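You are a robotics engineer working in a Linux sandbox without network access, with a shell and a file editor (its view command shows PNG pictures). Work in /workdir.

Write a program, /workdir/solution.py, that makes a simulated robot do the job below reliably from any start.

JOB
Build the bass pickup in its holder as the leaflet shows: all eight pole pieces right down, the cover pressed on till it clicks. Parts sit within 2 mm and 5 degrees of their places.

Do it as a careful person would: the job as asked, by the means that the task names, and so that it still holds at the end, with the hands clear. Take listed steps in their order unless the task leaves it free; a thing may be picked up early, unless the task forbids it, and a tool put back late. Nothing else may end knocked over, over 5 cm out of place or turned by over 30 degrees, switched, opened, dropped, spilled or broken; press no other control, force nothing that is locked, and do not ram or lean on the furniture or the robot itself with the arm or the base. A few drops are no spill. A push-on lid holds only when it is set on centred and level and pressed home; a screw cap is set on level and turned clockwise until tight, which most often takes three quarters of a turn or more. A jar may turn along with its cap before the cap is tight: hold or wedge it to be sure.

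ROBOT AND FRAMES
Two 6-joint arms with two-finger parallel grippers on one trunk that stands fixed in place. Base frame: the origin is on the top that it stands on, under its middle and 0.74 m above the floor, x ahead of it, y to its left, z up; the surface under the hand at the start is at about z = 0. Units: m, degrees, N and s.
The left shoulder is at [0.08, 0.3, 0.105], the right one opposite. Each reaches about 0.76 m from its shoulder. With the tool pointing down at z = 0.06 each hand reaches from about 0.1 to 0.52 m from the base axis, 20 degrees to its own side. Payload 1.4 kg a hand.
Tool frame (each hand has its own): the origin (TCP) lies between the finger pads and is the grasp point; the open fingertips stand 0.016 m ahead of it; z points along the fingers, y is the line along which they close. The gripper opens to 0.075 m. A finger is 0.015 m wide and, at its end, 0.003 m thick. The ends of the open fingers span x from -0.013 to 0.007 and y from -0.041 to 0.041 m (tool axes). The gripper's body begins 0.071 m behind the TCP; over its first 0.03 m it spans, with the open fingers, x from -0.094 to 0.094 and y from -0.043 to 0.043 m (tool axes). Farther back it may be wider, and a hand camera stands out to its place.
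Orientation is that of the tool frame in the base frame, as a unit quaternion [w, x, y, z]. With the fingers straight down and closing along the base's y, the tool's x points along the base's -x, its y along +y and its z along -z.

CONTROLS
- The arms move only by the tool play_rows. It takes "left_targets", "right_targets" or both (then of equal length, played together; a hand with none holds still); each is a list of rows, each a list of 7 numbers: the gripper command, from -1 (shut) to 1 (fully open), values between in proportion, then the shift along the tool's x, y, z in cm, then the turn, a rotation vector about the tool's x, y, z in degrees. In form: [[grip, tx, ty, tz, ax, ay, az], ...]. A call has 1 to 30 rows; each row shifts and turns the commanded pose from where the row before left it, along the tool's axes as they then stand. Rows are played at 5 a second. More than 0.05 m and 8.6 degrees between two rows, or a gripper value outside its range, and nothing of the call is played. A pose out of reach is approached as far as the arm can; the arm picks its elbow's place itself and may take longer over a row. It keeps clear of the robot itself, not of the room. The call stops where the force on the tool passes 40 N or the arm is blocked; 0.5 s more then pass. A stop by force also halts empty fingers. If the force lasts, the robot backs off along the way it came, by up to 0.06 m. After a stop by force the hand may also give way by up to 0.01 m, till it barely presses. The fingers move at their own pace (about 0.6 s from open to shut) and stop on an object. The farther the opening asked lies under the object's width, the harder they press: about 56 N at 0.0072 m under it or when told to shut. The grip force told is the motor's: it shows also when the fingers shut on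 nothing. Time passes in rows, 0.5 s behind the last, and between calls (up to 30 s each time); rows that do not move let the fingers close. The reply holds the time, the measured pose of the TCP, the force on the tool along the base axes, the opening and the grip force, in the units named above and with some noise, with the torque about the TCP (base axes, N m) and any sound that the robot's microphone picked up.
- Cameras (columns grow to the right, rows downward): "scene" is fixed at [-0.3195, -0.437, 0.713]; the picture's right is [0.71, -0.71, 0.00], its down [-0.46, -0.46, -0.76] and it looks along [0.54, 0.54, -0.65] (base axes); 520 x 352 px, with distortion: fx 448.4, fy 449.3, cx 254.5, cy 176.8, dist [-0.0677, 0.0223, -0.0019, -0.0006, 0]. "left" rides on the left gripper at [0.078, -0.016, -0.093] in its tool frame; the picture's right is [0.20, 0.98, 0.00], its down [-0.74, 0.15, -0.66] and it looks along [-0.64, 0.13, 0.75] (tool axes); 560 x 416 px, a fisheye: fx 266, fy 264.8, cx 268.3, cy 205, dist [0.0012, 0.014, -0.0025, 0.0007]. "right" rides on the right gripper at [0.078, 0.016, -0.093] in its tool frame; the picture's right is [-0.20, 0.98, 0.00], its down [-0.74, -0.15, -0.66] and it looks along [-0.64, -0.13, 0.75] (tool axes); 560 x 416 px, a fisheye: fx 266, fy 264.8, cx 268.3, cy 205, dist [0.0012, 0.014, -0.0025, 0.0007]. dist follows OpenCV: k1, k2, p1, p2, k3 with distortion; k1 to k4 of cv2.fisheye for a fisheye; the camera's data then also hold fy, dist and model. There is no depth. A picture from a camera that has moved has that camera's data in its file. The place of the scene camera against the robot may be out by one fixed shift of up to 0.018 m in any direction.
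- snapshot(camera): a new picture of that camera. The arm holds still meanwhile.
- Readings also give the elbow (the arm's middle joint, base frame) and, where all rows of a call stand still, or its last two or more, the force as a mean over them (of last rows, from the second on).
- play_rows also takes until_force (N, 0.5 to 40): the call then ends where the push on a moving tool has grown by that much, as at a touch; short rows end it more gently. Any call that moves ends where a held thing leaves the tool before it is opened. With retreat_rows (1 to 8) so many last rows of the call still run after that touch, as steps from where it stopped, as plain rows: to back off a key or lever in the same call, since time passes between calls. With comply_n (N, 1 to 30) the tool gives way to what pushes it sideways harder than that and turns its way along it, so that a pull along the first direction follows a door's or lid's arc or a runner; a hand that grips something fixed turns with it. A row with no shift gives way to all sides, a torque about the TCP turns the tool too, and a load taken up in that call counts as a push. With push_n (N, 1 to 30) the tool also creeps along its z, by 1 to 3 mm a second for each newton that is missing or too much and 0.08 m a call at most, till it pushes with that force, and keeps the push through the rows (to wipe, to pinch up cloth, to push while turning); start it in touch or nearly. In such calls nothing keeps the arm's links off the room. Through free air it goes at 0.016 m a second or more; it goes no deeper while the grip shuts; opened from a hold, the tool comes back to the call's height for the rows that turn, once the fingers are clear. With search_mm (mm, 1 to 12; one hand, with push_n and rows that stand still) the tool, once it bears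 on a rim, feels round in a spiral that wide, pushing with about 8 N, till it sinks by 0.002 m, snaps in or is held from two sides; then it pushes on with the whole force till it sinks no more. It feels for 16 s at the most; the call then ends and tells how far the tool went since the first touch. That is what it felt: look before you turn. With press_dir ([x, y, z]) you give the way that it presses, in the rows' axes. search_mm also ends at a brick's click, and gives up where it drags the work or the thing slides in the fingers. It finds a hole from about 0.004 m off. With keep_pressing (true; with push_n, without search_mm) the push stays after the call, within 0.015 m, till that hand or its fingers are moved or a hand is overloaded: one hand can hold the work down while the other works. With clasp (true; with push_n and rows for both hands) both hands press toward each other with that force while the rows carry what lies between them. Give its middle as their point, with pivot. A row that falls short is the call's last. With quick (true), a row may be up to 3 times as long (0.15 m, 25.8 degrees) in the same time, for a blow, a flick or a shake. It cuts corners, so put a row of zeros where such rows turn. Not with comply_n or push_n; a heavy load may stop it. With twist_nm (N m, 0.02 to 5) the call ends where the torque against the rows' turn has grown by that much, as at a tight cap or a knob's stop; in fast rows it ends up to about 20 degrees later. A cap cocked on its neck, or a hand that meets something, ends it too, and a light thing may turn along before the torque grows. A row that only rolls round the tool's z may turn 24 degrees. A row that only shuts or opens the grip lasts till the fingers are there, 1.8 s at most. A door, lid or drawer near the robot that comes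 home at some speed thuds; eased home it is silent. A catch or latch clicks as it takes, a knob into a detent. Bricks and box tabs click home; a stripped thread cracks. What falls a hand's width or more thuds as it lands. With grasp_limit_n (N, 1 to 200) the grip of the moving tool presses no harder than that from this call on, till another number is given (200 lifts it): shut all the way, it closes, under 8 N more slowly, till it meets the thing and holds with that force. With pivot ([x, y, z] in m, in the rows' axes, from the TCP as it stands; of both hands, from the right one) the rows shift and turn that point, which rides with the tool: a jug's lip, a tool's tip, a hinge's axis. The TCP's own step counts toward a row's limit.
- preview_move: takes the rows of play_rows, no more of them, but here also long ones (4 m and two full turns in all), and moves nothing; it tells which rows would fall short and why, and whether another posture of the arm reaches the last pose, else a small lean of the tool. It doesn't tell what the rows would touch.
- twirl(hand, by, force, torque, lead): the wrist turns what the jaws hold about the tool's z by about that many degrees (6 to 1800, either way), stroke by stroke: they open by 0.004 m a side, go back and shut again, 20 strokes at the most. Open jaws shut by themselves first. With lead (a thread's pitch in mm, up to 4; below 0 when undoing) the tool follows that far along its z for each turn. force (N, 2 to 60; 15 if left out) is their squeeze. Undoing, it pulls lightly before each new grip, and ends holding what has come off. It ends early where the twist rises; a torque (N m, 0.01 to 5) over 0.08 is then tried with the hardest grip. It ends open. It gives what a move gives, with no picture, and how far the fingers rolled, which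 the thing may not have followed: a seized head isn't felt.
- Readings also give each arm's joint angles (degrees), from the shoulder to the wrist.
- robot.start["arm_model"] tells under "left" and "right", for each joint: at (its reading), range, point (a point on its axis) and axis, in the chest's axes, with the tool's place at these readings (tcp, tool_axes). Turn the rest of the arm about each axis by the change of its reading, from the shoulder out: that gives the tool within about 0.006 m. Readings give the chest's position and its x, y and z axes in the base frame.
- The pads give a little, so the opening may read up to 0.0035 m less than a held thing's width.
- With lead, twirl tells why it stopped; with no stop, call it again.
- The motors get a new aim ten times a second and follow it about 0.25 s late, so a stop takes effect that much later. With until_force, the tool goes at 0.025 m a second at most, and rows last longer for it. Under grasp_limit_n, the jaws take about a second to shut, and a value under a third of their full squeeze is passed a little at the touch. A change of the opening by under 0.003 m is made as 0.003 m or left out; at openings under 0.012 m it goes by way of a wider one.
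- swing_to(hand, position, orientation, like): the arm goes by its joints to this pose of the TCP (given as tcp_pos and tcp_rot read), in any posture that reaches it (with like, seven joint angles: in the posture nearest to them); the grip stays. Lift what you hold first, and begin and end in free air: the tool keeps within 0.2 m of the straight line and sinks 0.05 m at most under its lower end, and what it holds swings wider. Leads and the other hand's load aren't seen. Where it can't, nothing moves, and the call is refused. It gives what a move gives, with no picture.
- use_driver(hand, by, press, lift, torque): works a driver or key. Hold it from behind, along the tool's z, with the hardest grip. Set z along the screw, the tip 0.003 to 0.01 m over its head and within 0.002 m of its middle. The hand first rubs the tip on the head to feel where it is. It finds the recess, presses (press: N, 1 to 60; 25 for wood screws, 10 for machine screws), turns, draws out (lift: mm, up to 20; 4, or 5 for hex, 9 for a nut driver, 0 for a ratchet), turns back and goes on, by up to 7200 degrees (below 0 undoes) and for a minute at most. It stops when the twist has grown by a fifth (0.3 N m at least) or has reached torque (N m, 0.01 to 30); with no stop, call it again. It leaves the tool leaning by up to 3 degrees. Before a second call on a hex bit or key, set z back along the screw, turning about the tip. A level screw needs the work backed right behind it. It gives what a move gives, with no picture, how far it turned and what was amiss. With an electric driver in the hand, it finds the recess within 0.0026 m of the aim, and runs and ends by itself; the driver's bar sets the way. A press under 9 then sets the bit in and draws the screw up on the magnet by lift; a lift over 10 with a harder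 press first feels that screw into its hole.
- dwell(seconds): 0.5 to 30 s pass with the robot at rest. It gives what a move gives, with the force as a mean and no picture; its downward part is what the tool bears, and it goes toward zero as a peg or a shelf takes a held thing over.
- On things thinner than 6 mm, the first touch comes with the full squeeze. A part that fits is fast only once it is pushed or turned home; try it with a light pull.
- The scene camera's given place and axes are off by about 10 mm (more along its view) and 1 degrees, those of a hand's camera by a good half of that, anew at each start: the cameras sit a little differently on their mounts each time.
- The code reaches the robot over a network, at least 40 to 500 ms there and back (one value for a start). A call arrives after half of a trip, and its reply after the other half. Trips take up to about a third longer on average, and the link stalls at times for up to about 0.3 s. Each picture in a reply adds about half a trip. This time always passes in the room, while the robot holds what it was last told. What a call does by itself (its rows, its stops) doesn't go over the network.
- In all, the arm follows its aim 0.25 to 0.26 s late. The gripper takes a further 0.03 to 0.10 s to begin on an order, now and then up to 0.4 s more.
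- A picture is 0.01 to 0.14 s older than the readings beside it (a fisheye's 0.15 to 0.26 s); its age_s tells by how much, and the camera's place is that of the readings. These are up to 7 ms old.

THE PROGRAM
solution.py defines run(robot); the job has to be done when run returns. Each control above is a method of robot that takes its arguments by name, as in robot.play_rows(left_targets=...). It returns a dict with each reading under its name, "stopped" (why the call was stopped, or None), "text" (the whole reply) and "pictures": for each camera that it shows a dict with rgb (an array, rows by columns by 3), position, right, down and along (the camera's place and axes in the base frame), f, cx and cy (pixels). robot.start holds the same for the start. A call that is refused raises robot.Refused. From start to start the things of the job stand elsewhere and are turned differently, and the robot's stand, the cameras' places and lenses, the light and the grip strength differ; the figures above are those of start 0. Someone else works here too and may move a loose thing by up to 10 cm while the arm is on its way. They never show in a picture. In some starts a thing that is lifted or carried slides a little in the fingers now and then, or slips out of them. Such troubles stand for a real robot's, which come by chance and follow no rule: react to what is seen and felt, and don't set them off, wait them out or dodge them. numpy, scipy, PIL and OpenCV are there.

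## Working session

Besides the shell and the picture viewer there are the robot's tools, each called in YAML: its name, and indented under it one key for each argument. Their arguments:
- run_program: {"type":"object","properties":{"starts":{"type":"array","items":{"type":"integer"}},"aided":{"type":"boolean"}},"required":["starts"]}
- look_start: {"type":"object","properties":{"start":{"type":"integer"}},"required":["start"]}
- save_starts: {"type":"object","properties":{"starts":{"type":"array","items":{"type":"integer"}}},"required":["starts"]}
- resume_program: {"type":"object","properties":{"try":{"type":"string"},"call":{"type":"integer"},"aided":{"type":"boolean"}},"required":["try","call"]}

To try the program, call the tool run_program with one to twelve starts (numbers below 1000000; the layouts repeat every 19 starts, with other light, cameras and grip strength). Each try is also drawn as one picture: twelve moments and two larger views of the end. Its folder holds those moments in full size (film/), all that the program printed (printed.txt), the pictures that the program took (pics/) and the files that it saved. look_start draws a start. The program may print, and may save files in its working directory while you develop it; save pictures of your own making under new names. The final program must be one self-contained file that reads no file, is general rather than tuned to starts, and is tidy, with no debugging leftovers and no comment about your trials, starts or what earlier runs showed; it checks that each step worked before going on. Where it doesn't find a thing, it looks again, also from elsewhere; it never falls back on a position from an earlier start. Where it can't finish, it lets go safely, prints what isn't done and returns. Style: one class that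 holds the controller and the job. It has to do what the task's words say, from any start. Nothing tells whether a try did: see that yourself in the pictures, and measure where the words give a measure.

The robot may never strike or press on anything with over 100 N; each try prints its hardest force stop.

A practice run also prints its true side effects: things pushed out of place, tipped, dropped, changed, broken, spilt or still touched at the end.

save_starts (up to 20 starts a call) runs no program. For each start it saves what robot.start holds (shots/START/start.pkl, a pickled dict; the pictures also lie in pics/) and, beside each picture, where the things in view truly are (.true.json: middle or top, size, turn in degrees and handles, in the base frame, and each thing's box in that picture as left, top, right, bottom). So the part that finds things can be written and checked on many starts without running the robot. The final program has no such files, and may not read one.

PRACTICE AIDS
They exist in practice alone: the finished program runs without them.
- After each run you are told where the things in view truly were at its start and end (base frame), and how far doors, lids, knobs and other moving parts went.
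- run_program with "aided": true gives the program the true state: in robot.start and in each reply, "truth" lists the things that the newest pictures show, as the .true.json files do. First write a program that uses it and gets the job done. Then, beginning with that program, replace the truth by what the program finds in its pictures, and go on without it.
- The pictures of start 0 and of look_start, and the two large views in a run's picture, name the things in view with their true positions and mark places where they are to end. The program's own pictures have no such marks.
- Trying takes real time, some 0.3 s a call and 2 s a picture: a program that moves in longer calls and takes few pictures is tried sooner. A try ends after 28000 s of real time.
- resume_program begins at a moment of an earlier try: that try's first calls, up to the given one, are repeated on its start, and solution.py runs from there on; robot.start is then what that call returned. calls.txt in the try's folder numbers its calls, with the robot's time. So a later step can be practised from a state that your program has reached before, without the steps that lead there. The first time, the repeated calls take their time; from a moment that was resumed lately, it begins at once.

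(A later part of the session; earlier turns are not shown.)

View /workdir/runs/003_start1/film.png

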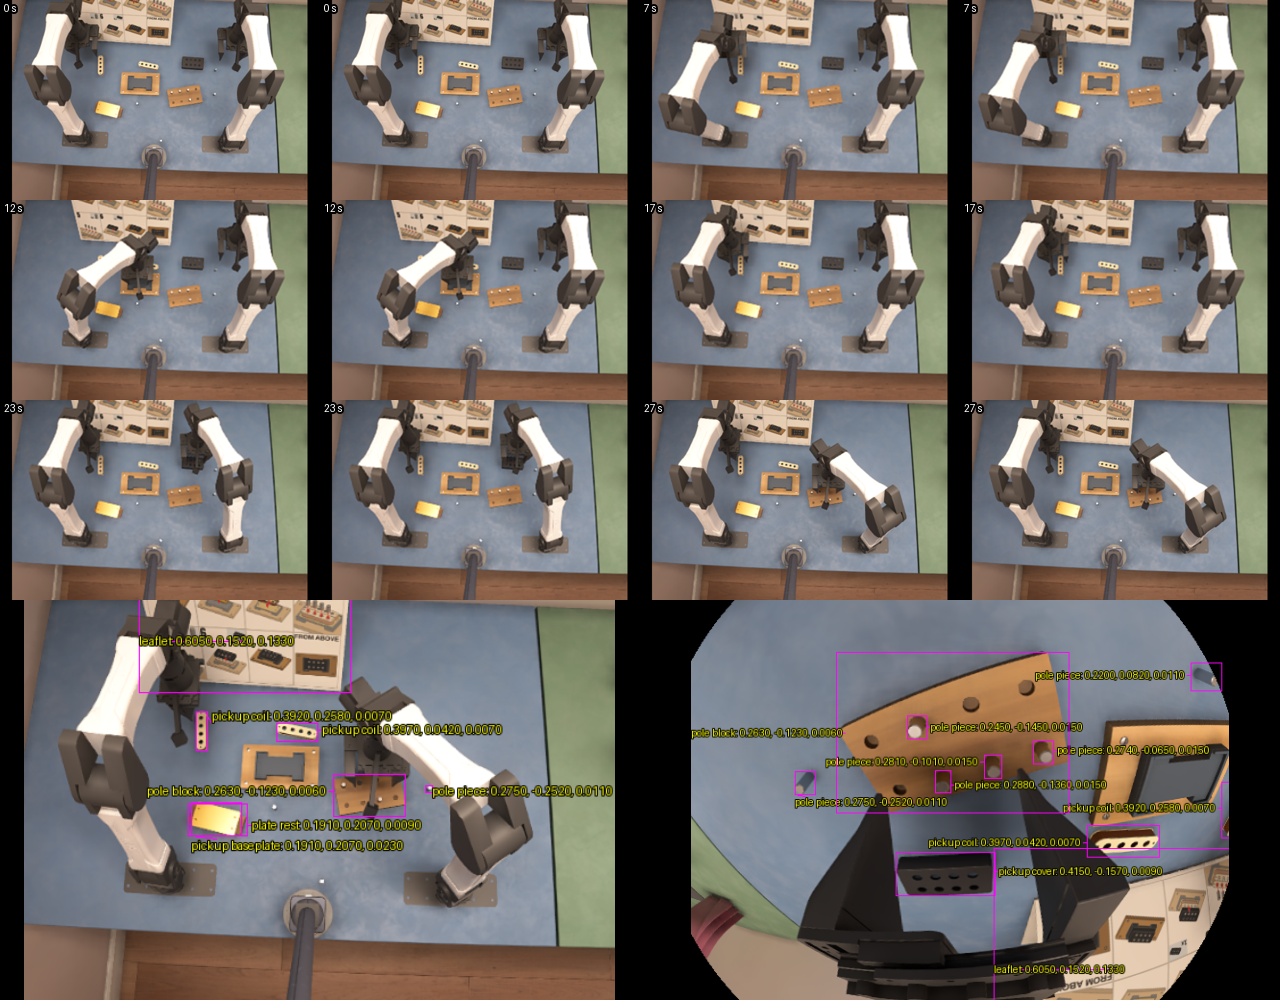

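```bash
cd /workdir; cat > dev/mont.py <<'EOF'
import sys,cv2,numpy as np
out=sys.argv[1]; sc=float(sys.argv[2]); nc=int(sys.argv[3]); fs=sys.argv[4:]
ims=[]
for f in fs:
    im=cv2.imread(f)
    if 'scene' not in f and 'film' not in f: im=im[::-1,::-1].copy()
    im=cv2.resize(im,None,fx=sc,fy=sc,interpolation=cv2.INTER_CUBIC)
    cv2.putText(im,f.split('/')[-1],(5,18),0,0.55,(0,255,255),1)
    ims.append(im)
H=max(i.shape[0] for i in ims); W=max(i.shape[1] for i in ims)
ims=[np.pad(i,((0,H-i.shape[0]),(0,W-i.shape[1]),(0,0))) for i in ims]
while len(ims)%nc: ims.append(ims[0]*0)
cv2.imwrite(out,np.vstack([np.hstack(ims[i:i+nc]) for i in range(0,len(ims),nc)]))
EOF
P=runs/003_start1/pics; python3 dev/mont.py tmp/a.png 1.6 2 $P/004_left.png $P/006_left.png $P/009_left.png $P/011_left.png;  python3 dev/mont.py tmp/b.png 1.6 2 $P/013_left.png $P/015_left.png $P/019_left.png $P/021_left.png; python3 dev/mont.py tmp/c.png 1.6 2 $P/024_left.png $P/027_left.png $P/030_right.png $P/032_right.png; grep -n -A3 -E "REFUSED|^SW" runs/003_start1/printed.txt | grep -v time_s | cut -c1-250
```

```text
3:SW left [0.36, 0.25, 0.2]
5-left_tcp_pos: [0.3519, 0.2503, 0.2044]
6-left_tcp_rot: [0.249, 0.01, 0.968, -0.007]
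--
26:SW left [0.4, 0.15, 0.2]
28-left_tcp_pos: [0.3972, 0.1475, 0.1963]
29-left_tcp_rot: [0.253, 0.021, 0.967, -0.011]
--
49:SW left [0.4, 0.05, 0.2]
51-left_tcp_pos: [0.3999, 0.0444, 0.2]
52-left_tcp_rot: [0.261, 0.016, 0.965, -0.017]
--
72:SW left [0.4, 0.25, 0.12]
74-left_tcp_pos: [0.3936, 0.2544, 0.1155]
75-left_tcp_rot: [0.192, -0.02, 0.981, 0.018]
--
95:SW left [0.4, 0.1, 0.12]
97-left_tcp_pos: [0.3979, 0.0939, 0.1203]
98-left_tcp_rot: [0.22, 0.024, 0.975, -0.018]
--
118:SW left [0.32, 0.07, 0.1]
120-left_tcp_pos: [0.3309, 0.0722, 0.0963]
121-left_tcp_rot: [0.03, 0.01, 0.999, 0.0]
--
141:SW left [0.3, 0.07, 0.07]
143-left_tcp_pos: [0.2979, 0.0789, 0.0643]
144-left_tcp_rot: [-0.019, 0.005, 1.0, 0.024]
--
164:REFUSED swing_to it found no way there; nothing moved
165:SW left [0.2, 0.2, 0.1]
167-left_tcp_pos: [0.2057, 0.1967, 0.1017]
168-left_tcp_rot: [0.01, -0.007, 1.0, 0.001]
--
188:SW left [0.2, 0.2, 0.07]
190-left_tcp_pos: [0.1962, 0.2023, 0.076]
191-left_tcp_rot: [-0.004, -0.002, 1.0, 0.009]
--
211:SW left [0.39, 0.258, 0.07]
213-left_tcp_pos: [0.3908, 0.2585, 0.0687]
214-left_tcp_rot: [0.011, -0.016, 1.0, 0.005]
--
276:SW right [0.41, -0.157, 0.07]
278-left_tcp_pos: [0.3904, 0.2596, 0.0967]
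279-left_tcp_rot: [0.004, -0.006, 1.0, 0.005]
--
299:SW right [0.27, -0.12, 0.07]
301-left_tcp_pos: [0.3905, 0.2595, 0.0968]
302-left_tcp_rot: [0.004, -0.006, 1.0, 0.005]
```

View /workdir/tmp/a.png

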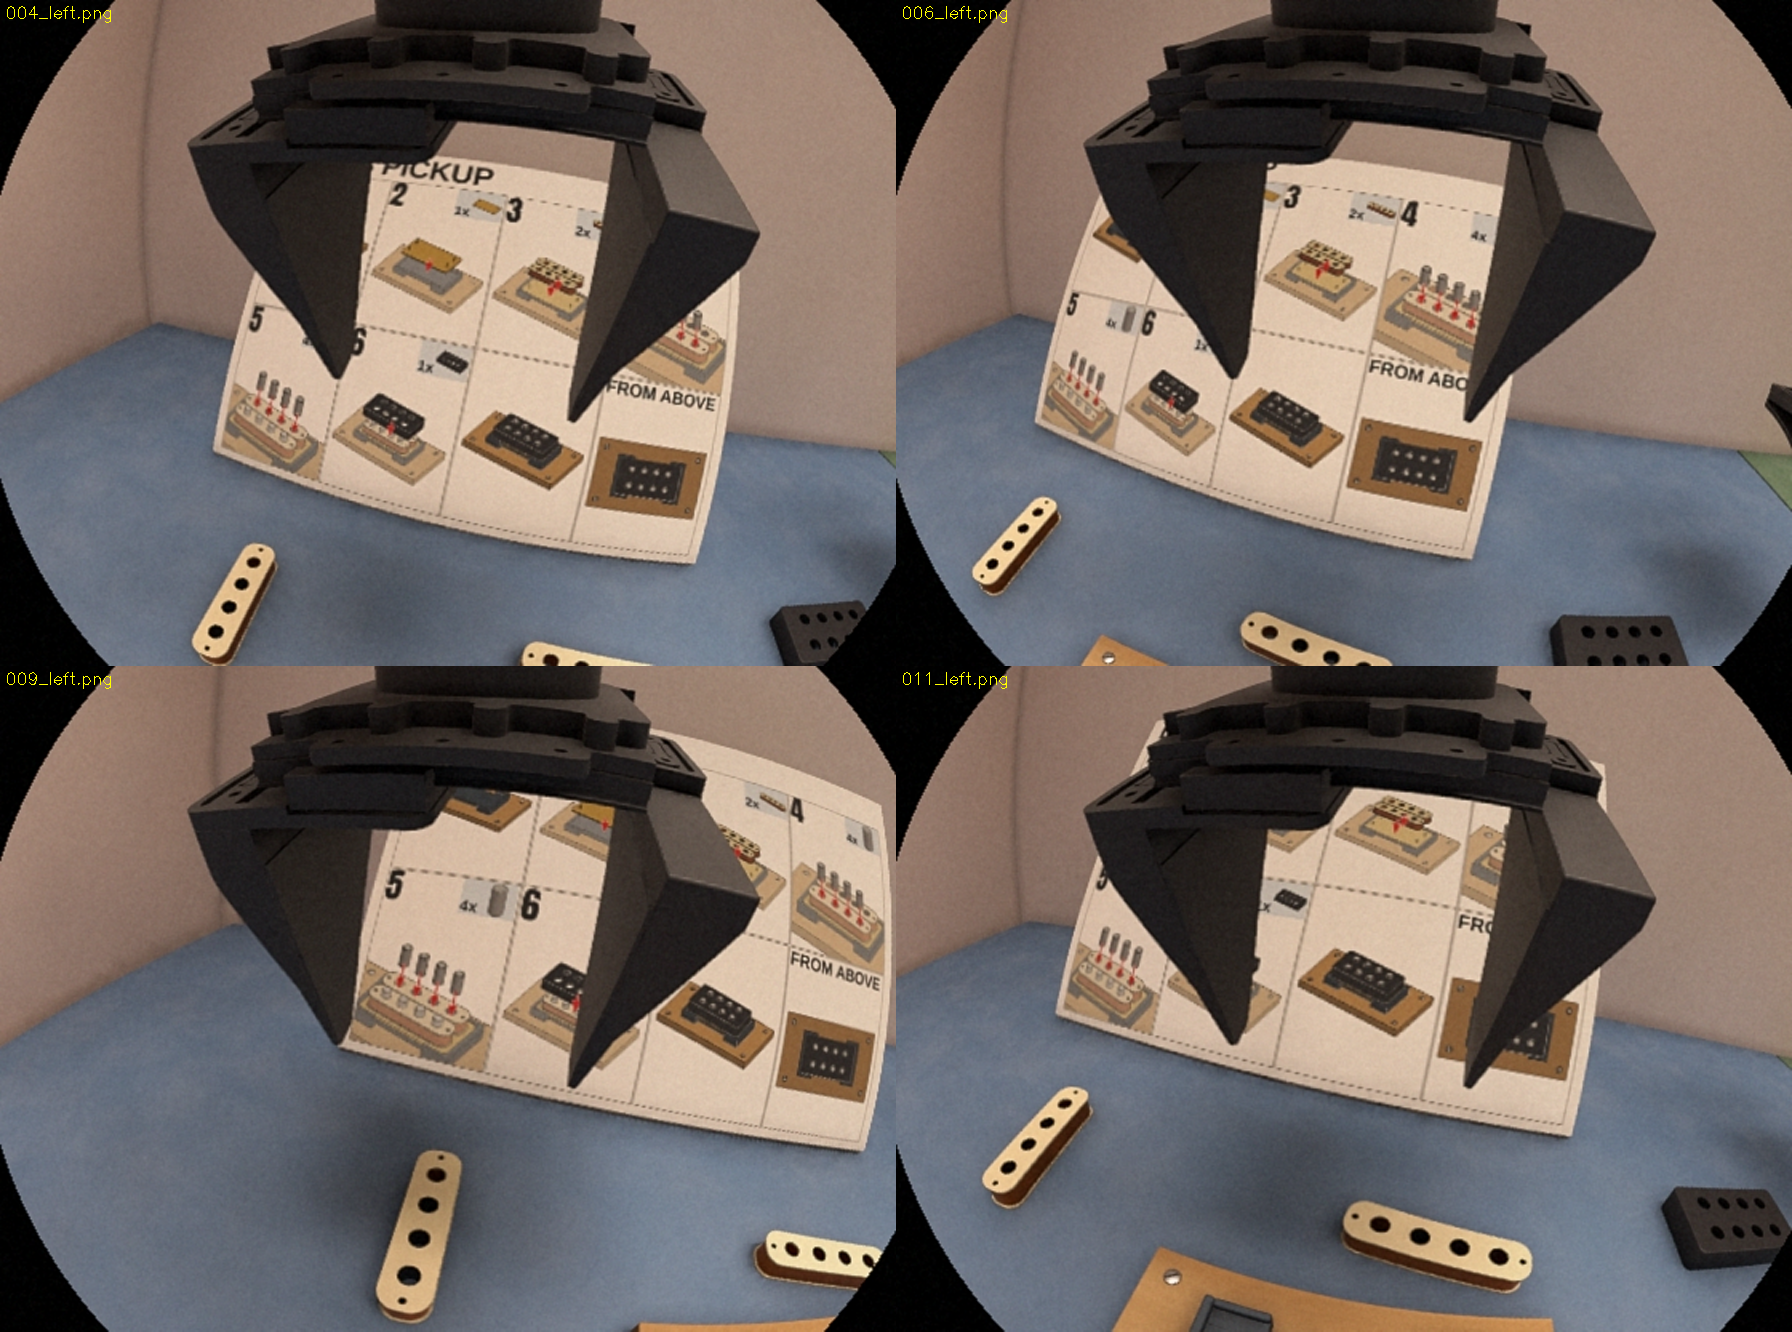

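View /workdir/tmp/b.png

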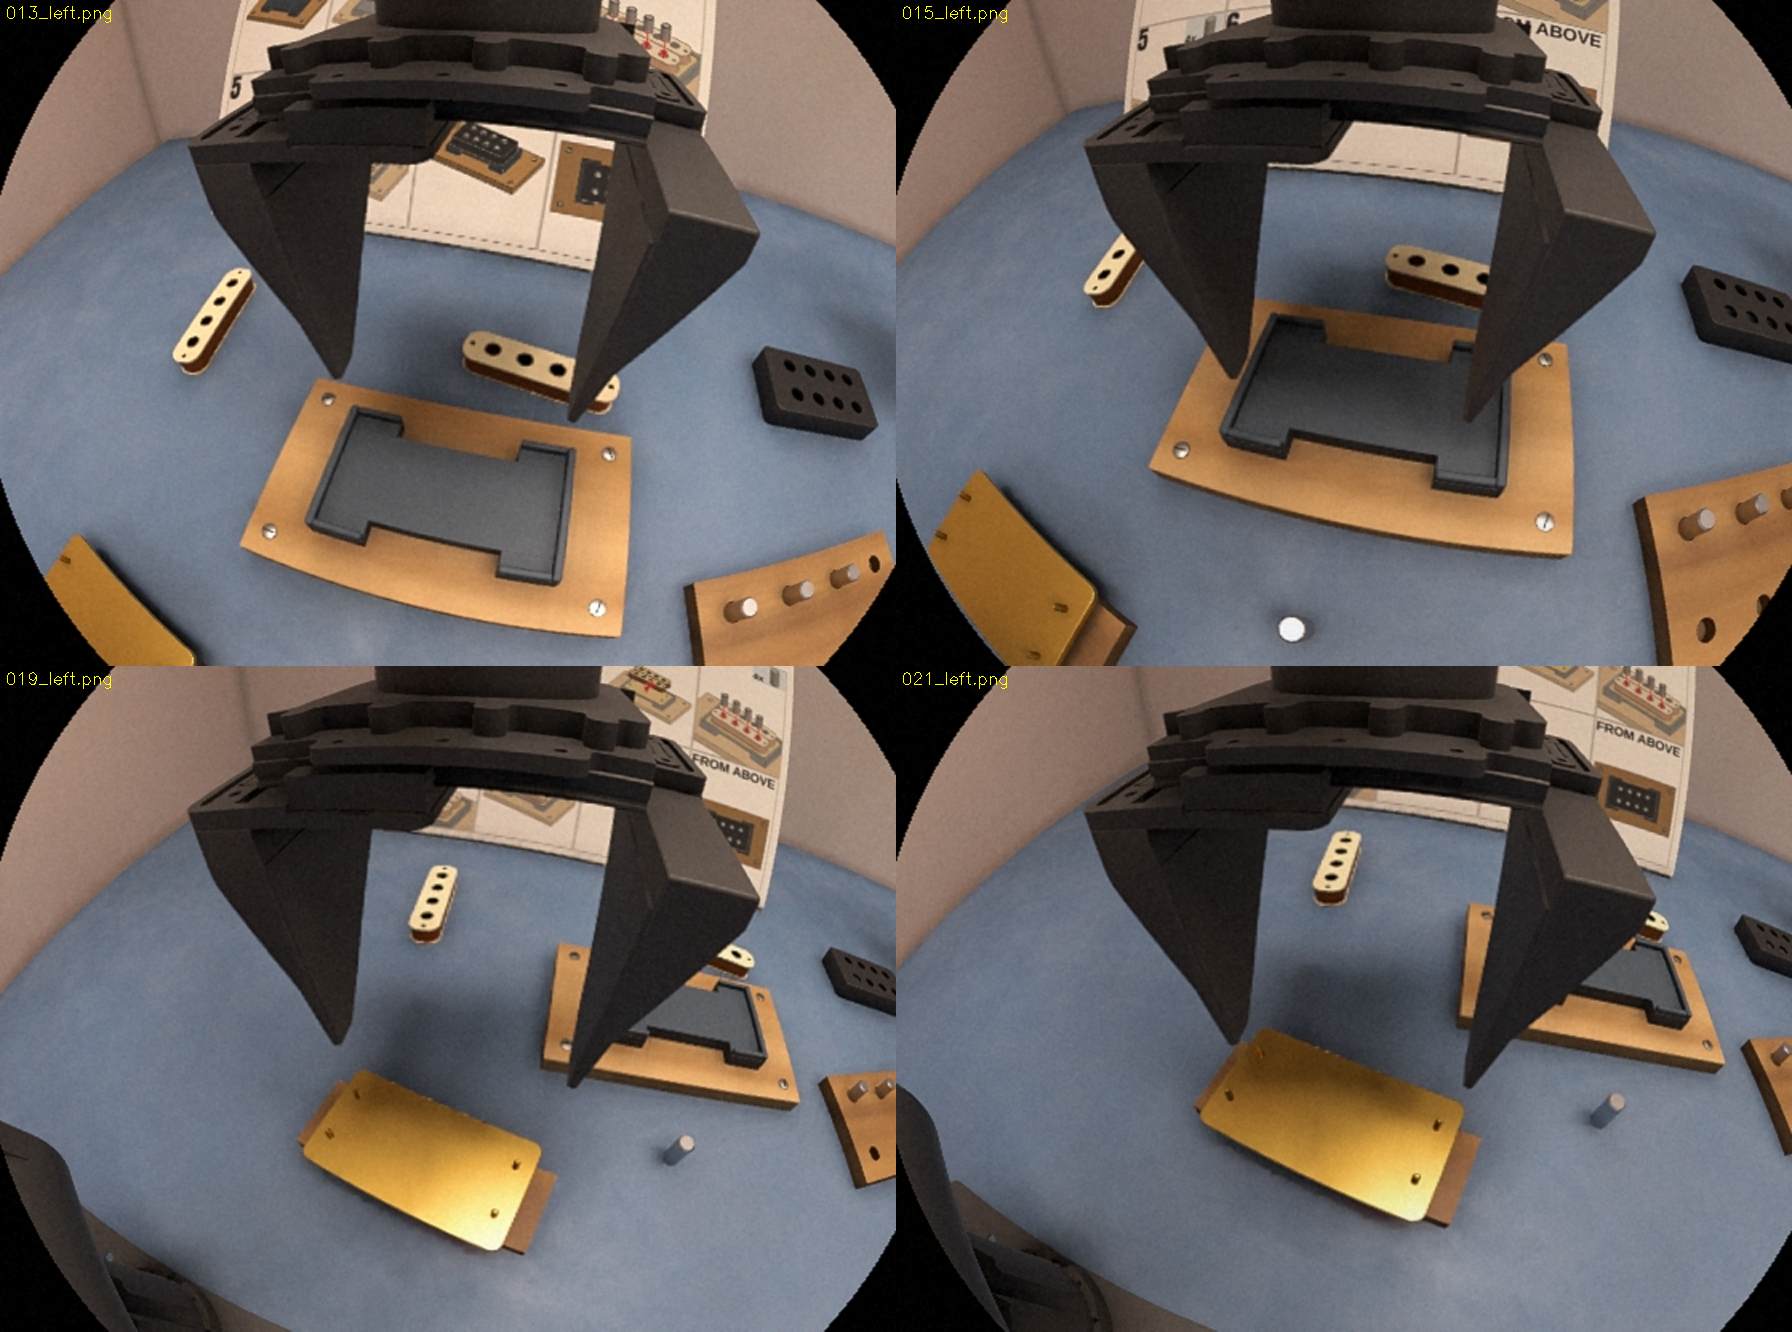

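View /workdir/tmp/c.png

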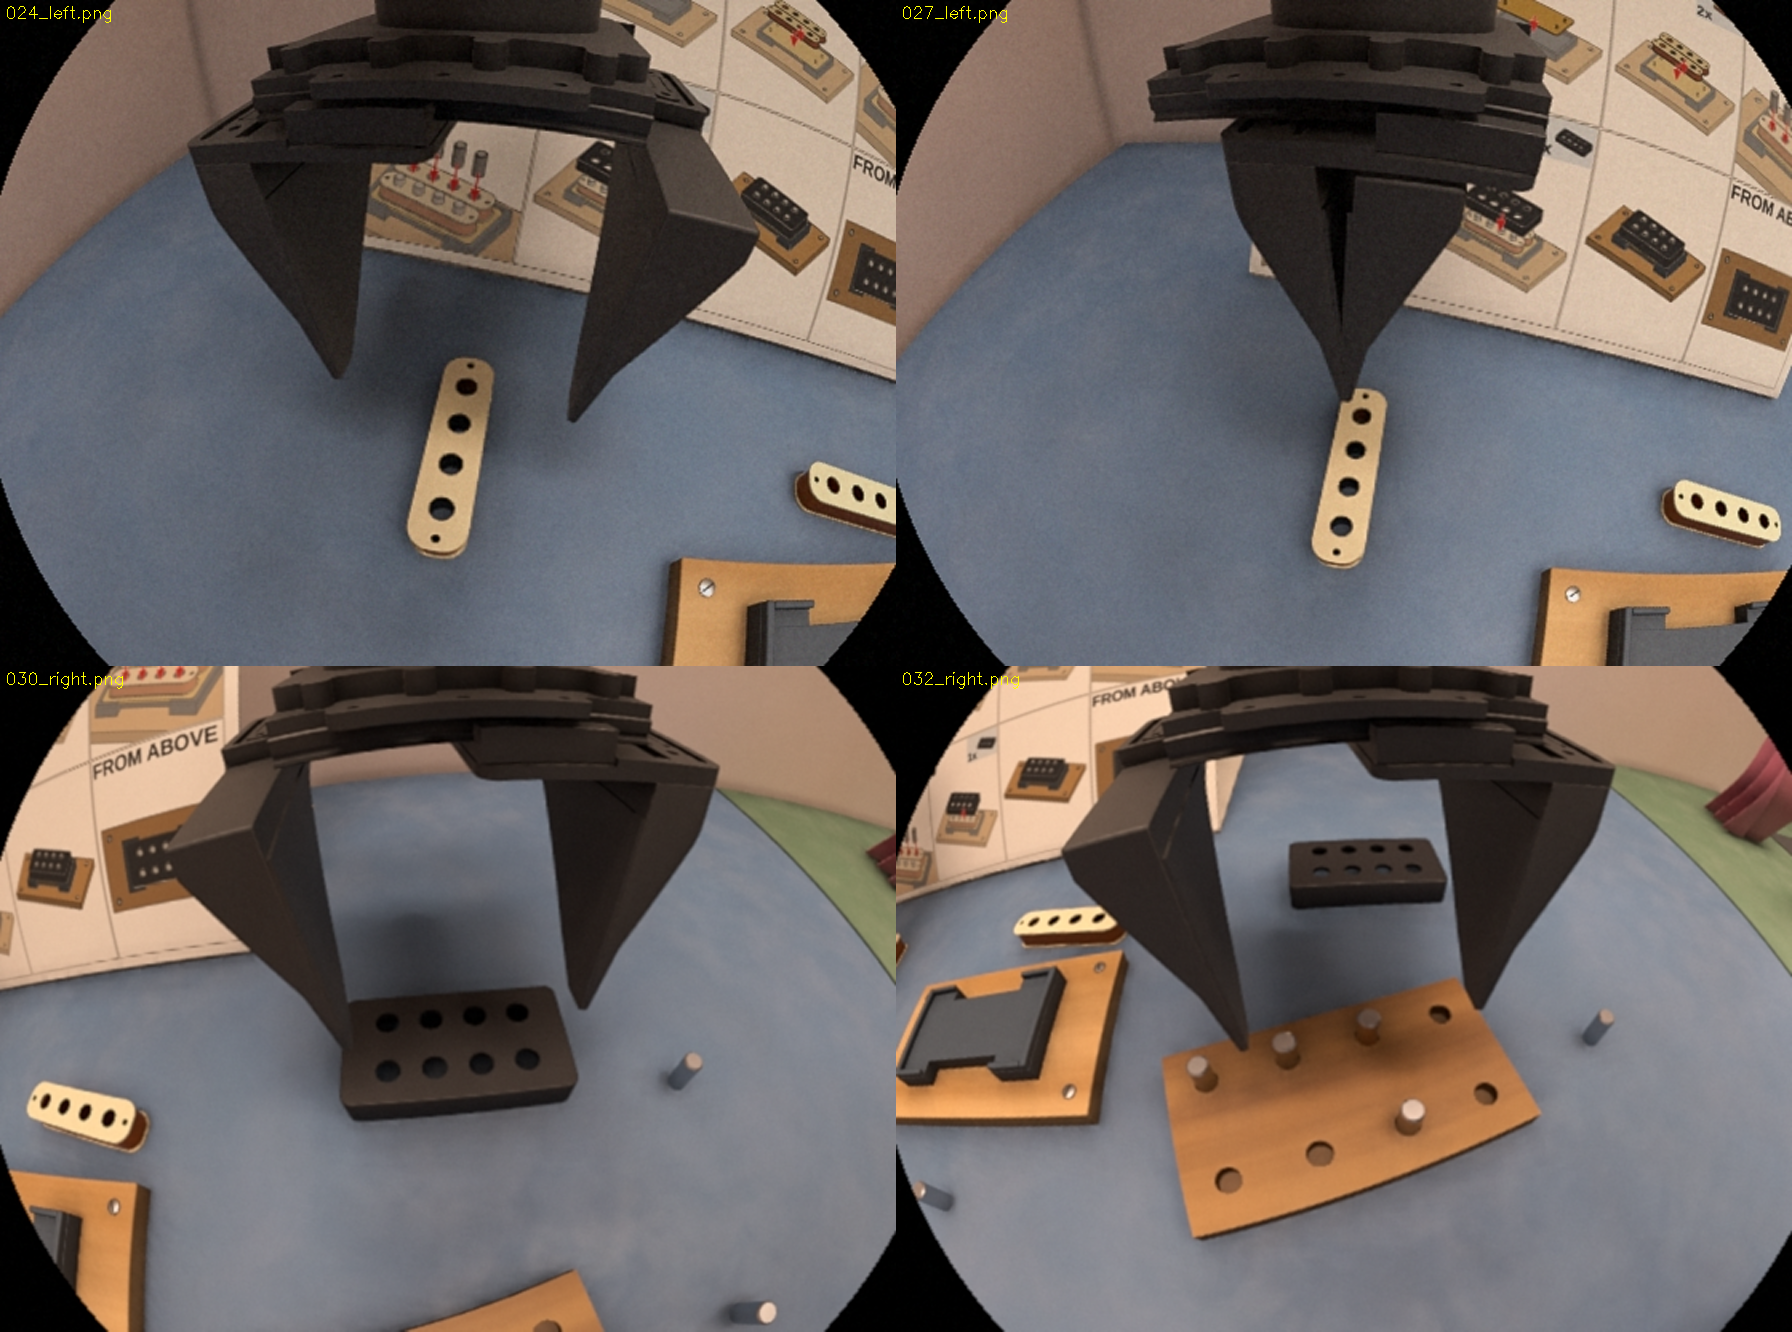

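```bash
cd /workdir; cat > tmp/k1.py <<'EOF'
import pickle,numpy as np
from scipy.spatial.transform import Rotation as Rot
np.set_printoptions(precision=4,suppress=True,linewidth=150)
for h in ['left','right']:
    allp=[];alla=[];allt=[];allR=[]
    for s in range(19):
        d=pickle.load(open(f'shots/{s}/start.pkl','rb'))
        m=d['arm_model'][h]
        P=np.array(m['point']);A=np.array(m['axis']);q=np.radians(m['at']);t=np.array(m['tcp']);R=np.array(m['tool_axes']).T
        # undo to zero configuration (q5=90)
        q0=np.radians([0,0,0,90,90,90,0])
        for j in [6,5,4,3,1,0]:
            Rj=Rot.from_rotvec(A[j]/np.linalg.norm(A[j])*(q0[j]-q[j])).as_matrix()
            for k in range(j+1,7):
                P[k]=P[j]+Rj@(P[k]-P[j]);A[k]=Rj@A[k]
            t=P[j]+Rj@(t-P[j]);R=Rj@R
        allp.append(P);alla.append(A);allt.append(t);allR.append(R)
        if h=='left': print(s,d['chest position'],d['chest axes'][0], np.array(d['left_tcp_pos'])-np.array(m['tcp'])-d['chest position'],{k:(round(p['f'],1),p['cx'],p['cy'],p['rgb'].shape) for k,p in d['pictures'].items() if k!='scene'})
    print(h);print(np.mean(allp,0));print(np.std(allp,0).max());print(np.mean(alla,0));print(np.mean(allt,0),np.std(allt,0));print(np.mean(allR,0))
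for s in range(6):
    d=pickle.load(open(f'shots/{s}/start.pkl','rb'))
    for h in ['left','right']:
        p=d['pictures'][h];q=d[h+'_tcp_rot'];R=Rot.from_quat([q[1],q[2],q[3],q[0]]).as_matrix()
        print(s,h,R.T@(p['position']-np.array(d[h+'_tcp_pos'])),R.T@p['right'],R.T@p['along'],p['dist'])
EOF
python3 tmp/k1.py; sed -n 234,275p runs/003_start1/printed.txt | grep -v -E "right_|chest"
```

```text
0 [-0.0, -0.0001, 0.1052] [1.0, 0.0, 0.0] [-0.0002  0.     -0.0002] {'right': (266.0, 268.3, 205.0, (416, 560, 3)), 'left': (266.0, 268.3, 205.0, (416, 560, 3))}
1 [-0.0, -0.0001, 0.1051] [1.0, 0.0, 0.0] [0.0002 0.0001 0.    ] {'right': (266.0, 268.3, 205.0, (416, 560, 3)), 'left': (266.0, 268.3, 205.0, (416, 560, 3))}
2 [-0.0001, -0.0, 0.105] [1.0, 0.0, 0.0] [0.0001 0.     0.    ] {'right': (266.0, 268.3, 205.0, (416, 560, 3)), 'left': (266.0, 268.3, 205.0, (416, 560, 3))}
3 [0.0001, -0.0, 0.105] [1.0, 0.0, 0.0] [-0.0002  0.0001 -0.0001] {'right': (266.0, 268.3, 205.0, (416, 560, 3)), 'left': (266.0, 268.3, 205.0, (416, 560, 3))}
4 [-0.0, 0.0001, 0.1048] [1.0, 0.0, 0.0] [-0.0001 -0.0001  0.0002] {'right': (266.0, 268.3, 205.0, (416, 560, 3)), 'left': (266.0, 268.3, 205.0, (416, 560, 3))}
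5 [0.0001, -0.0001, 0.1049] [1.0, 0.0, 0.0] [-0.0001  0.      0.    ] {'right': (266.0, 268.3, 205.0, (416, 560, 3)), 'left': (266.0, 268.3, 205.0, (416, 560, 3))}
6 [0.0001, 0.0001, 0.105] [1.0, 0.0, 0.0] [-0.0002 -0.0002  0.    ] {'right': (266.0, 268.3, 205.0, (416, 560, 3)), 'left': (266.0, 268.3, 205.0, (416, 560, 3))}
7 [0.0, 0.0001, 0.1051] [1.0, 0.0, 0.0] [ 0.     -0.0001  0.    ] {'right': (266.0, 268.3, 205.0, (416, 560, 3)), 'left': (266.0, 268.3, 205.0, (416, 560, 3))}
8 [-0.0001, -0.0001, 0.1049] [1.0, 0.0, 0.0] [0.0002 0.0002 0.    ] {'right': (266.0, 268.3, 205.0, (416, 560, 3)), 'left': (266.0, 268.3, 205.0, (416, 560, 3))}
9 [0.0001, 0.0001, 0.1048] [1.0, 0.0, 0.0] [-0.     -0.0003  0.0001] {'right': (266.0, 268.3, 205.0, (416, 560, 3)), 'left': (266.0, 268.3, 205.0, (416, 560, 3))}
10 [-0.0, 0.0, 0.1049] [1.0, 0.0, 0.0] [ 0.     -0.0001 -0.0002] {'right': (266.0, 268.3, 205.0, (416, 560, 3)), 'left': (266.0, 268.3, 205.0, (416, 560, 3))}
11 [-0.0, -0.0001, 0.1053] [1.0, 0.0, 0.0] [ 0.      0.     -0.0003] {'right': (266.0, 268.3, 205.0, (416, 560, 3)), 'left': (266.0, 268.3, 205.0, (416, 560, 3))}
12 [-0.0002, 0.0001, 0.1049] [1.0, 0.0, 0.0] [ 0.0002 -0.      0.0002] {'right': (266.0, 268.3, 205.0, (416, 560, 3)), 'left': (266.0, 268.3, 205.0, (416, 560, 3))}
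13 [0.0, -0.0002, 0.1049] [1.0, 0.0, 0.0] [-0.0001  0.0001  0.0002] {'right': (266.0, 268.3, 205.0, (416, 560, 3)), 'left': (266.0, 268.3, 205.0, (416, 560, 3))}
14 [-0.0001, 0.0001, 0.105] [1.0, 0.0, 0.0] [0.0001 0.0002 0.0001] {'right': (266.0, 268.3, 205.0, (416, 560, 3)), 'left': (266.0, 268.3, 205.0, (416, 560, 3))}
15 [0.0001, 0.0001, 0.1049] [1.0, 0.0, 0.0] [-0.0003  0.      0.0001] {'right': (266.0, 268.3, 205.0, (416, 560, 3)), 'left': (266.0, 268.3, 205.0, (416, 560, 3))}
16 [0.0001, -0.0, 0.105] [1.0, 0.0, 0.0] [-0.      0.      0.0001] {'right': (266.0, 268.3, 205.0, (416, 560, 3)), 'left': (266.0, 268.3, 205.0, (416, 560, 3))}
17 [0.0, 0.0001, 0.1051] [1.0, 0.0, 0.0] [ 0.0001 -0.0002 -0.0001] {'right': (266.0, 268.3, 205.0, (416, 560, 3)), 'left': (266.0, 268.3, 205.0, (416, 560, 3))}
18 [-0.0, 0.0001, 0.1051] [1.0, 0.0, 0.0] [ 0.      0.0001 -0.0001] {'right': (266.0, 268.3, 205.0, (416, 560, 3)), 'left': (266.0, 268.3, 205.0, (416, 560, 3))}
left
[[ 0.06    0.3    -0.0409]
 [ 0.08    0.3    -0.    ]
 [ 0.08    0.3    -0.    ]
 [ 0.08    0.3     0.264 ]
 [ 0.325   0.3     0.324 ]
 [ 0.3645  0.3     0.25  ]
 [ 0.325   0.3     0.2147]]
4.5249156900753966e-05
[[ 0.  0. -1.]
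 [-0.  1.  0.]
 [ 0.  0.  0.]
 [-0.  1.  0.]
 [-0.  1.  0.]
 [ 1.  0.  0.]
 [-0.  0.  1.]]
[0.281  0.3    0.0837] [0. 0. 0.]
[[-1. -0.  0.]
 [ 0.  1. -0.]
 [-0. -0. -1.]]
right
[[ 0.06   -0.3    -0.0409]
 [ 0.08   -0.3    -0.    ]
 [ 0.08   -0.3    -0.    ]
 [ 0.08   -0.3     0.264 ]
 [ 0.325  -0.3     0.324 ]
 [ 0.3645 -0.3     0.25  ]
 [ 0.325  -0.3     0.2147]]
3.5541553704554474e-05
[[ 0.  0.  1.]
 [-0.  1.  0.]
 [ 0.  0.  0.]
 [-0.  1. -0.]
 [-0.  1. -0.]
 [-1. -0.  0.]
 [-0. -0. -1.]]
[ 0.281  -0.3     0.0837] [0. 0. 0.]
[[-1. -0. -0.]
 [-0.  1. -0.]
 [ 0. -0. -1.]]
0 left [ 0.0777 -0.0156 -0.0932] [0.2038 0.979  0.0005] [-0.6442  0.1338  0.7532] [ 0.0012  0.014  -0.0025  0.0007]
0 right [ 0.0779  0.0154 -0.0931] [-0.2013  0.9795  0.0002] [-0.6449 -0.1327  0.7527] [ 0.0012  0.014  -0.0025  0.0007]
1 left [ 0.0772 -0.0157 -0.0931] [ 0.2032  0.9791 -0.002 ] [-0.6422  0.1347  0.7546] [ 0.0012  0.014  -0.0025  0.0007]
1 right [ 0.0781  0.0164 -0.0934] [-0.2035  0.9791  0.0002] [-0.6423 -0.1336  0.7548] [ 0.0012  0.014  -0.0025  0.0007]
2 left [ 0.0772 -0.0166 -0.0934] [ 0.2029  0.9792 -0.0011] [-0.6438  0.1343  0.7533] [ 0.0012  0.014  -0.0025  0.0007]
2 right [ 0.0759  0.0163 -0.0913] [-0.2024  0.9793 -0.0001] [-0.6425 -0.1329  0.7547] [ 0.0012  0.014  -0.0025  0.0007]
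3 left [ 0.0779 -0.0159 -0.0933] [ 0.2024  0.9793 -0.0001] [-0.6432  0.1331  0.7541] [ 0.0012  0.014  -0.0025  0.0007]
3 right [ 0.0775  0.0156 -0.0931] [-0.2024  0.9793  0.0009] [-0.6435 -0.1338  0.7538] [ 0.0012  0.014  -0.0025  0.0007]
4 left [ 0.0775 -0.0167 -0.0934] [0.204  0.9789 0.0005] [-0.6426  0.1335  0.7545] [ 0.0012  0.014  -0.0025  0.0007]
4 right [ 0.0771  0.016  -0.0934] [-0.2024  0.9793 -0.0009] [-0.644  -0.1325  0.7535] [ 0.0012  0.014  -0.0025  0.0007]
5 left [ 0.0785 -0.0162 -0.0918] [ 0.2048  0.9789 -0.0002] [-0.6434  0.1348  0.7536] [ 0.0012  0.014  -0.0025  0.0007]
5 right [ 0.0781  0.0165 -0.093 ] [-0.2017  0.9794 -0.0004] [-0.6441 -0.1323  0.7534] [ 0.0012  0.014  -0.0025  0.0007]
time_s: 18.8
left_tcp_pos: [0.3914, 0.2597, 0.0946]
left_tcp_rot: [0.007, -0.006, 1.0, 0.004]
left_contact_force: [-4.6, 0.5, -3.0]
left_moment: [0.07, -0.14, 0.04]
left_gripper_width: 0.075
left_grasp_force: 0.0
left_joint angles: [6.3, 22.9, 0.0, 83.7, 72.7, 90.6, 7.1]
left_elbow: [0.1822, 0.2859, 0.3479]
left joints allow a turn about the tool's z of: [130.0, -110.0]
time_s: 21.0
left_tcp_pos: [0.3904, 0.2595, 0.0966]
left_tcp_rot: [0.004, -0.006, 1.0, 0.005]
left_contact_force: [-4.6, 0.5, -3.0]
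left_mean force: [-5.62, 0.68, -3.23]
left_moment: [0.02, -0.14, 0.07]
left_gripper_width: 0.0
left_grasp_force: 45.3
left_joint angles: [6.4, 22.9, 0.0, 83.3, 73.4, 90.6, 7.1]
left_elbow: [0.1822, 0.2859, 0.3479]
left joints allow a turn about the tool's z of: [130.0, -110.0]
```

```bash
cd /workdir; cat > dev/base1.py <<'EOF'
import numpy as np, pickle, time
from scipy.spatial.transform import Rotation as Rot
np.set_printoptions(precision=4,suppress=True,linewidth=170)
LOG=[]
def q2R(q): return Rot.from_quat([q[1],q[2],q[3],q[0]]).as_matrix()
def R2q(R):
    q=Rot.from_matrix(R).as_quat(); return [float(q[3]),float(q[0]),float(q[1]),float(q[2])]
DOWN=np.diag([-1.,1,-1])
def rx(a): c,s=np.cos(a),np.sin(a); return np.array([[1,0,0],[0,c,-s],[0,s,c]])
def ry(a): c,s=np.cos(a),np.sin(a); return np.array([[c,0,s],[0,1,0],[-s,0,c]])
def rz(a): c,s=np.cos(a),np.sin(a); return np.array([[c,-s,0],[s,c,0],[0,0,1]])
def mk(R,p):
    T=np.eye(4);T[:3,:3]=R;T[:3,3]=p;return T
def down(p,yaw=0,pitch=0):
    return mk(rz(np.radians(yaw))@ry(np.radians(pitch))@DOWN,p)
BASE={'left':np.array([0.06,0.3,0.105]),'right':np.array([0.06,-0.3,0.105])}
def fk(h,a):
    R=rz(a[0]);p=BASE[h]+R@[0.02,0,0]
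    R=R@ry(a[1]);p=p+R@[0,0,0.264]
    R=R@ry(a[2]);p=p+R@[0.245,0,0.06]
    R=R@ry(a[3]);p=p+R@[0,0,-0.074]
    R=R@rx(a[4])@rz(a[5])@DOWN
    return mk(R,p+R@[0.044,0,0.1663])
def ik(h,T):
    R=T[:3,:3];w=T[:3,3]-R@[0.044,0,0.1663]-BASE[h]
    a1=np.arctan2(w[1],w[0]);M=rz(-a1)@R@DOWN
    a5=-np.arcsin(M[1,2]);pit=np.arctan2(M[0,2],M[2,2]);a6=np.arctan2(M[1,0],M[1,1])
    r=np.hypot(w[0],w[1])-0.02+0.074*np.sin(pit);z=w[2]+0.074*np.cos(pit)
    L1,L2=0.264,np.hypot(0.245,0.06);c=(r*r+z*z-L1*L1-L2*L2)/(2*L1*L2)
    if abs(c)>1: return None
    e=np.arccos(c);a2=np.arctan2(r,z)-np.arctan2(L2*np.sin(e),L1+L2*np.cos(e));a3=e-np.arctan2(0.245,0.06)
    return np.array([a1,a2,a3,pit-a2-a3,a5,a6])
def ja(h,q):
    s=1 if h=='right' else -1
    return np.radians([s*q[0],q[1],q[3]-90,q[4]-90,-s*(q[5]-90),-s*q[6]])
def pose(r,h): return mk(q2R(r[h+'_tcp_rot']),r[h+'_tcp_pos'])
def row(T0,T1,g):
    D=np.linalg.inv(T0)@T1
    return [float(g)]+[float(x) for x in D[:3,3]*100]+[float(x) for x in Rot.from_matrix(D[:3,:3]).as_rotvec(degrees=True)]
def call(robot,name,note=None,**k):
    try:
        r=getattr(robot,name)(**k)
    except robot.Refused as e:
        print('REFUSED',name,e); return None
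    LOG.append((name,k,r,note))
    return r
def save():
    pickle.dump(LOG,open('log.pkl','wb'))
EOF
cat > tmp/k2.py <<'EOF'
exec(open('dev/base1.py').read())
L=pickle.load(open('runs/003_start1/log.pkl','rb'))
for n,k,r in L:
    if n=='swing_to':
        h=k['hand'];T=pose(r,h);a=ik(h,T)
        print(h,np.degrees(a-ja(h,r[h+'_joint angles'])).round(2),np.abs(fk(h,a)-T).max().round(6), np.degrees(a-ik(h,mk(q2R(k['orientation']),k['position']))).round(2))
EOF
python3 tmp/k2.py
cat dev/base1.py > solution.py; cat >> solution.py <<'EOF'
def run(robot):
    h='left'
    T=down([0.31,0.07,0.075],-90,0)
    r=call(robot,'swing_to',note=T,hand=h,position=list(T[:3,3]),orientation=R2q(T[:3,:3]))
    a0=ik(h,T)
    def go(a,hold=2):
        nonlocal T
        T1=fk(h,a)
        r=call(robot,'play_rows',note=T1,left_targets=[row(T,T1,1)]+[[1,0,0,0,0,0,0]]*hold)
        T=T1
        return r
    for i in range(4): call(robot,'dwell',note=T,seconds=0.5)
    call(robot,'snapshot',camera=h)
    amp=np.radians([0.2,0.2,0.2,0.4,0.4,0.4])
    seq=list(range(0,11))+list(range(9,-11,-1))+list(range(-9,11))+list(range(9,-1,-1))
    for i,s in enumerate(seq):
        go(a0+amp*s)
        if i%4==0: call(robot,'snapshot',camera=h)
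    for i in range(6): call(robot,'dwell',note=T,seconds=1.0)
    go(a0+amp*8,0)
    for i in range(6): call(robot,'dwell',note=T,seconds=0.5)
    go(a0-amp*4,0)
    for i in range(6): call(robot,'dwell',note=T,seconds=0.5)
    save()
EOF
```

```text
left [-0.01  0.05  0.02  0.04 -0.01 -0.02] 0.0 [ 0.39 -0.52 -0.95  2.41 -1.43 -1.16]
left [-0.02  0.05 -0.07 -0.02 -0.02  0.03] 0.0 [ 0.14 -0.5   1.33 -0.95 -2.02 -2.14]
left [-0.03  0.08 -0.04  0.04  0.01  0.04] 0.0 [-0.04 -0.84  1.47 -2.28 -1.75 -1.74]
left [-0.05 -0.   -0.06  0.09  0.04 -0.04] 0.0 [-0.17  1.37 -1.08  2.95  2.08  2.23]
left [ 0.04  0.12 -0.17  0.13  0.    0.04] 0.0 [-0.3  -1.01  1.46 -2.08 -1.95 -2.31]
left [-0.06  0.01  0.02 -0.    0.04 -0.03] 0.0 [ 0.25 -0.88  1.58 -3.47  2.04 -1.44]
left [-0.04  0.03 -0.11  0.09  0.11 -0.01] 0.0 [ 0.46  1.9  -0.86  2.38  0.81 -1.01]
left [ 0.06  0.12 -0.06  0.11 -0.04  0.03] 0.0 [-0.42  0.48 -0.94 -0.48  0.66  1.21]
left [-0.07  0.12 -0.07  0.05 -0.02  0.01] 0.0 [-0.45 -0.44 -0.97  2.3   0.68  0.68]
left [-0.03 -0.02  0.02  0.03  0.13  0.15] 0.0 [-0.02 -0.96  1.45 -1.67  0.73  1.85]
right [ 0.05 -0.06 -0.01  0.05 -0.1  -0.08] 0.0 [ 0.71 -0.67  1.    1.04  0.6   2.17]
right [-0.02 -0.05  0.09 -0.    0.03  0.04] 0.0 [-0.05  0.81 -0.79  1.91  0.63  1.66]
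```

run_program:
  starts: [1]

```text
start 1: the program ran to its end; ended at 128 s after 103 calls; force stops 0; side effects: none; picture: runs/004_start1/film.png
truly, at the start (base frame, m): pickup baseplate middle [0.191, 0.207, 0.023], turned -102.0 degrees; pickup coil middle [0.397, 0.042, 0.007], turned -100.0 degrees; pickup coil middle [0.392, 0.258, 0.007], turned -175.0 degrees; pole piece middle [0.245, -0.145, 0.015], turned -79.0 degrees; pole piece middle [0.387, -0.259, 0.011], turned 53.0 degrees; pole piece middle [0.274, -0.065, 0.015], turned -79.0 degrees; pole piece middle [0.281, -0.101, 0.015], turned -79.0 degrees; pole piece middle [0.288, -0.136, 0.015], turned -79.0 degrees; pole piece middle [0.275, -0.252, 0.011], turned -150.0 degrees; pickup cover middle [0.415, -0.157, 0.009], turned -92.0 degrees; leaflet middle [0.605, 0.152, 0.133], turned -92.0 degrees; pole block middle [0.263, -0.123, 0.006], turned -79.0 degrees; plate rest middle [0.191, 0.207, 0.009], turned -102.0 degrees
truly, at the end (base frame, m): pickup baseplate middle [0.191, 0.207, 0.023], turned -102.0 degrees; pickup coil middle [0.397, 0.042, 0.007], turned -100.0 degrees; pickup coil middle [0.392, 0.258, 0.007], turned -175.0 degrees; pole piece middle [0.22, 0.082, 0.011], turned -113.0 degrees; pole piece middle [0.067, -0.026, 0.011], turned 3.0 degrees; pole piece middle [0.245, -0.145, 0.015], turned -79.0 degrees; pole piece middle [0.387, -0.259, 0.011], turned 53.0 degrees; pole piece middle [0.274, -0.065, 0.015], turned -79.0 degrees; pole piece middle [0.281, -0.101, 0.015], turned -79.0 degrees; pole piece middle [0.288, -0.136, 0.015], turned -79.0 degrees; pole piece middle [0.275, -0.252, 0.011], turned -150.0 degrees; pickup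 cover middle [0.415, -0.157, 0.009], turned -92.0 degrees; plate rest middle [0.191, 0.207, 0.009], turned -102.0 degrees; pole block middle [0.263, -0.123, 0.006], turned -79.0 degrees; leaflet middle [0.605, 0.152, 0.133], turned -92.0 degrees
REFUSED play_rows row 1 steps farther than a row can; nothing moved
```

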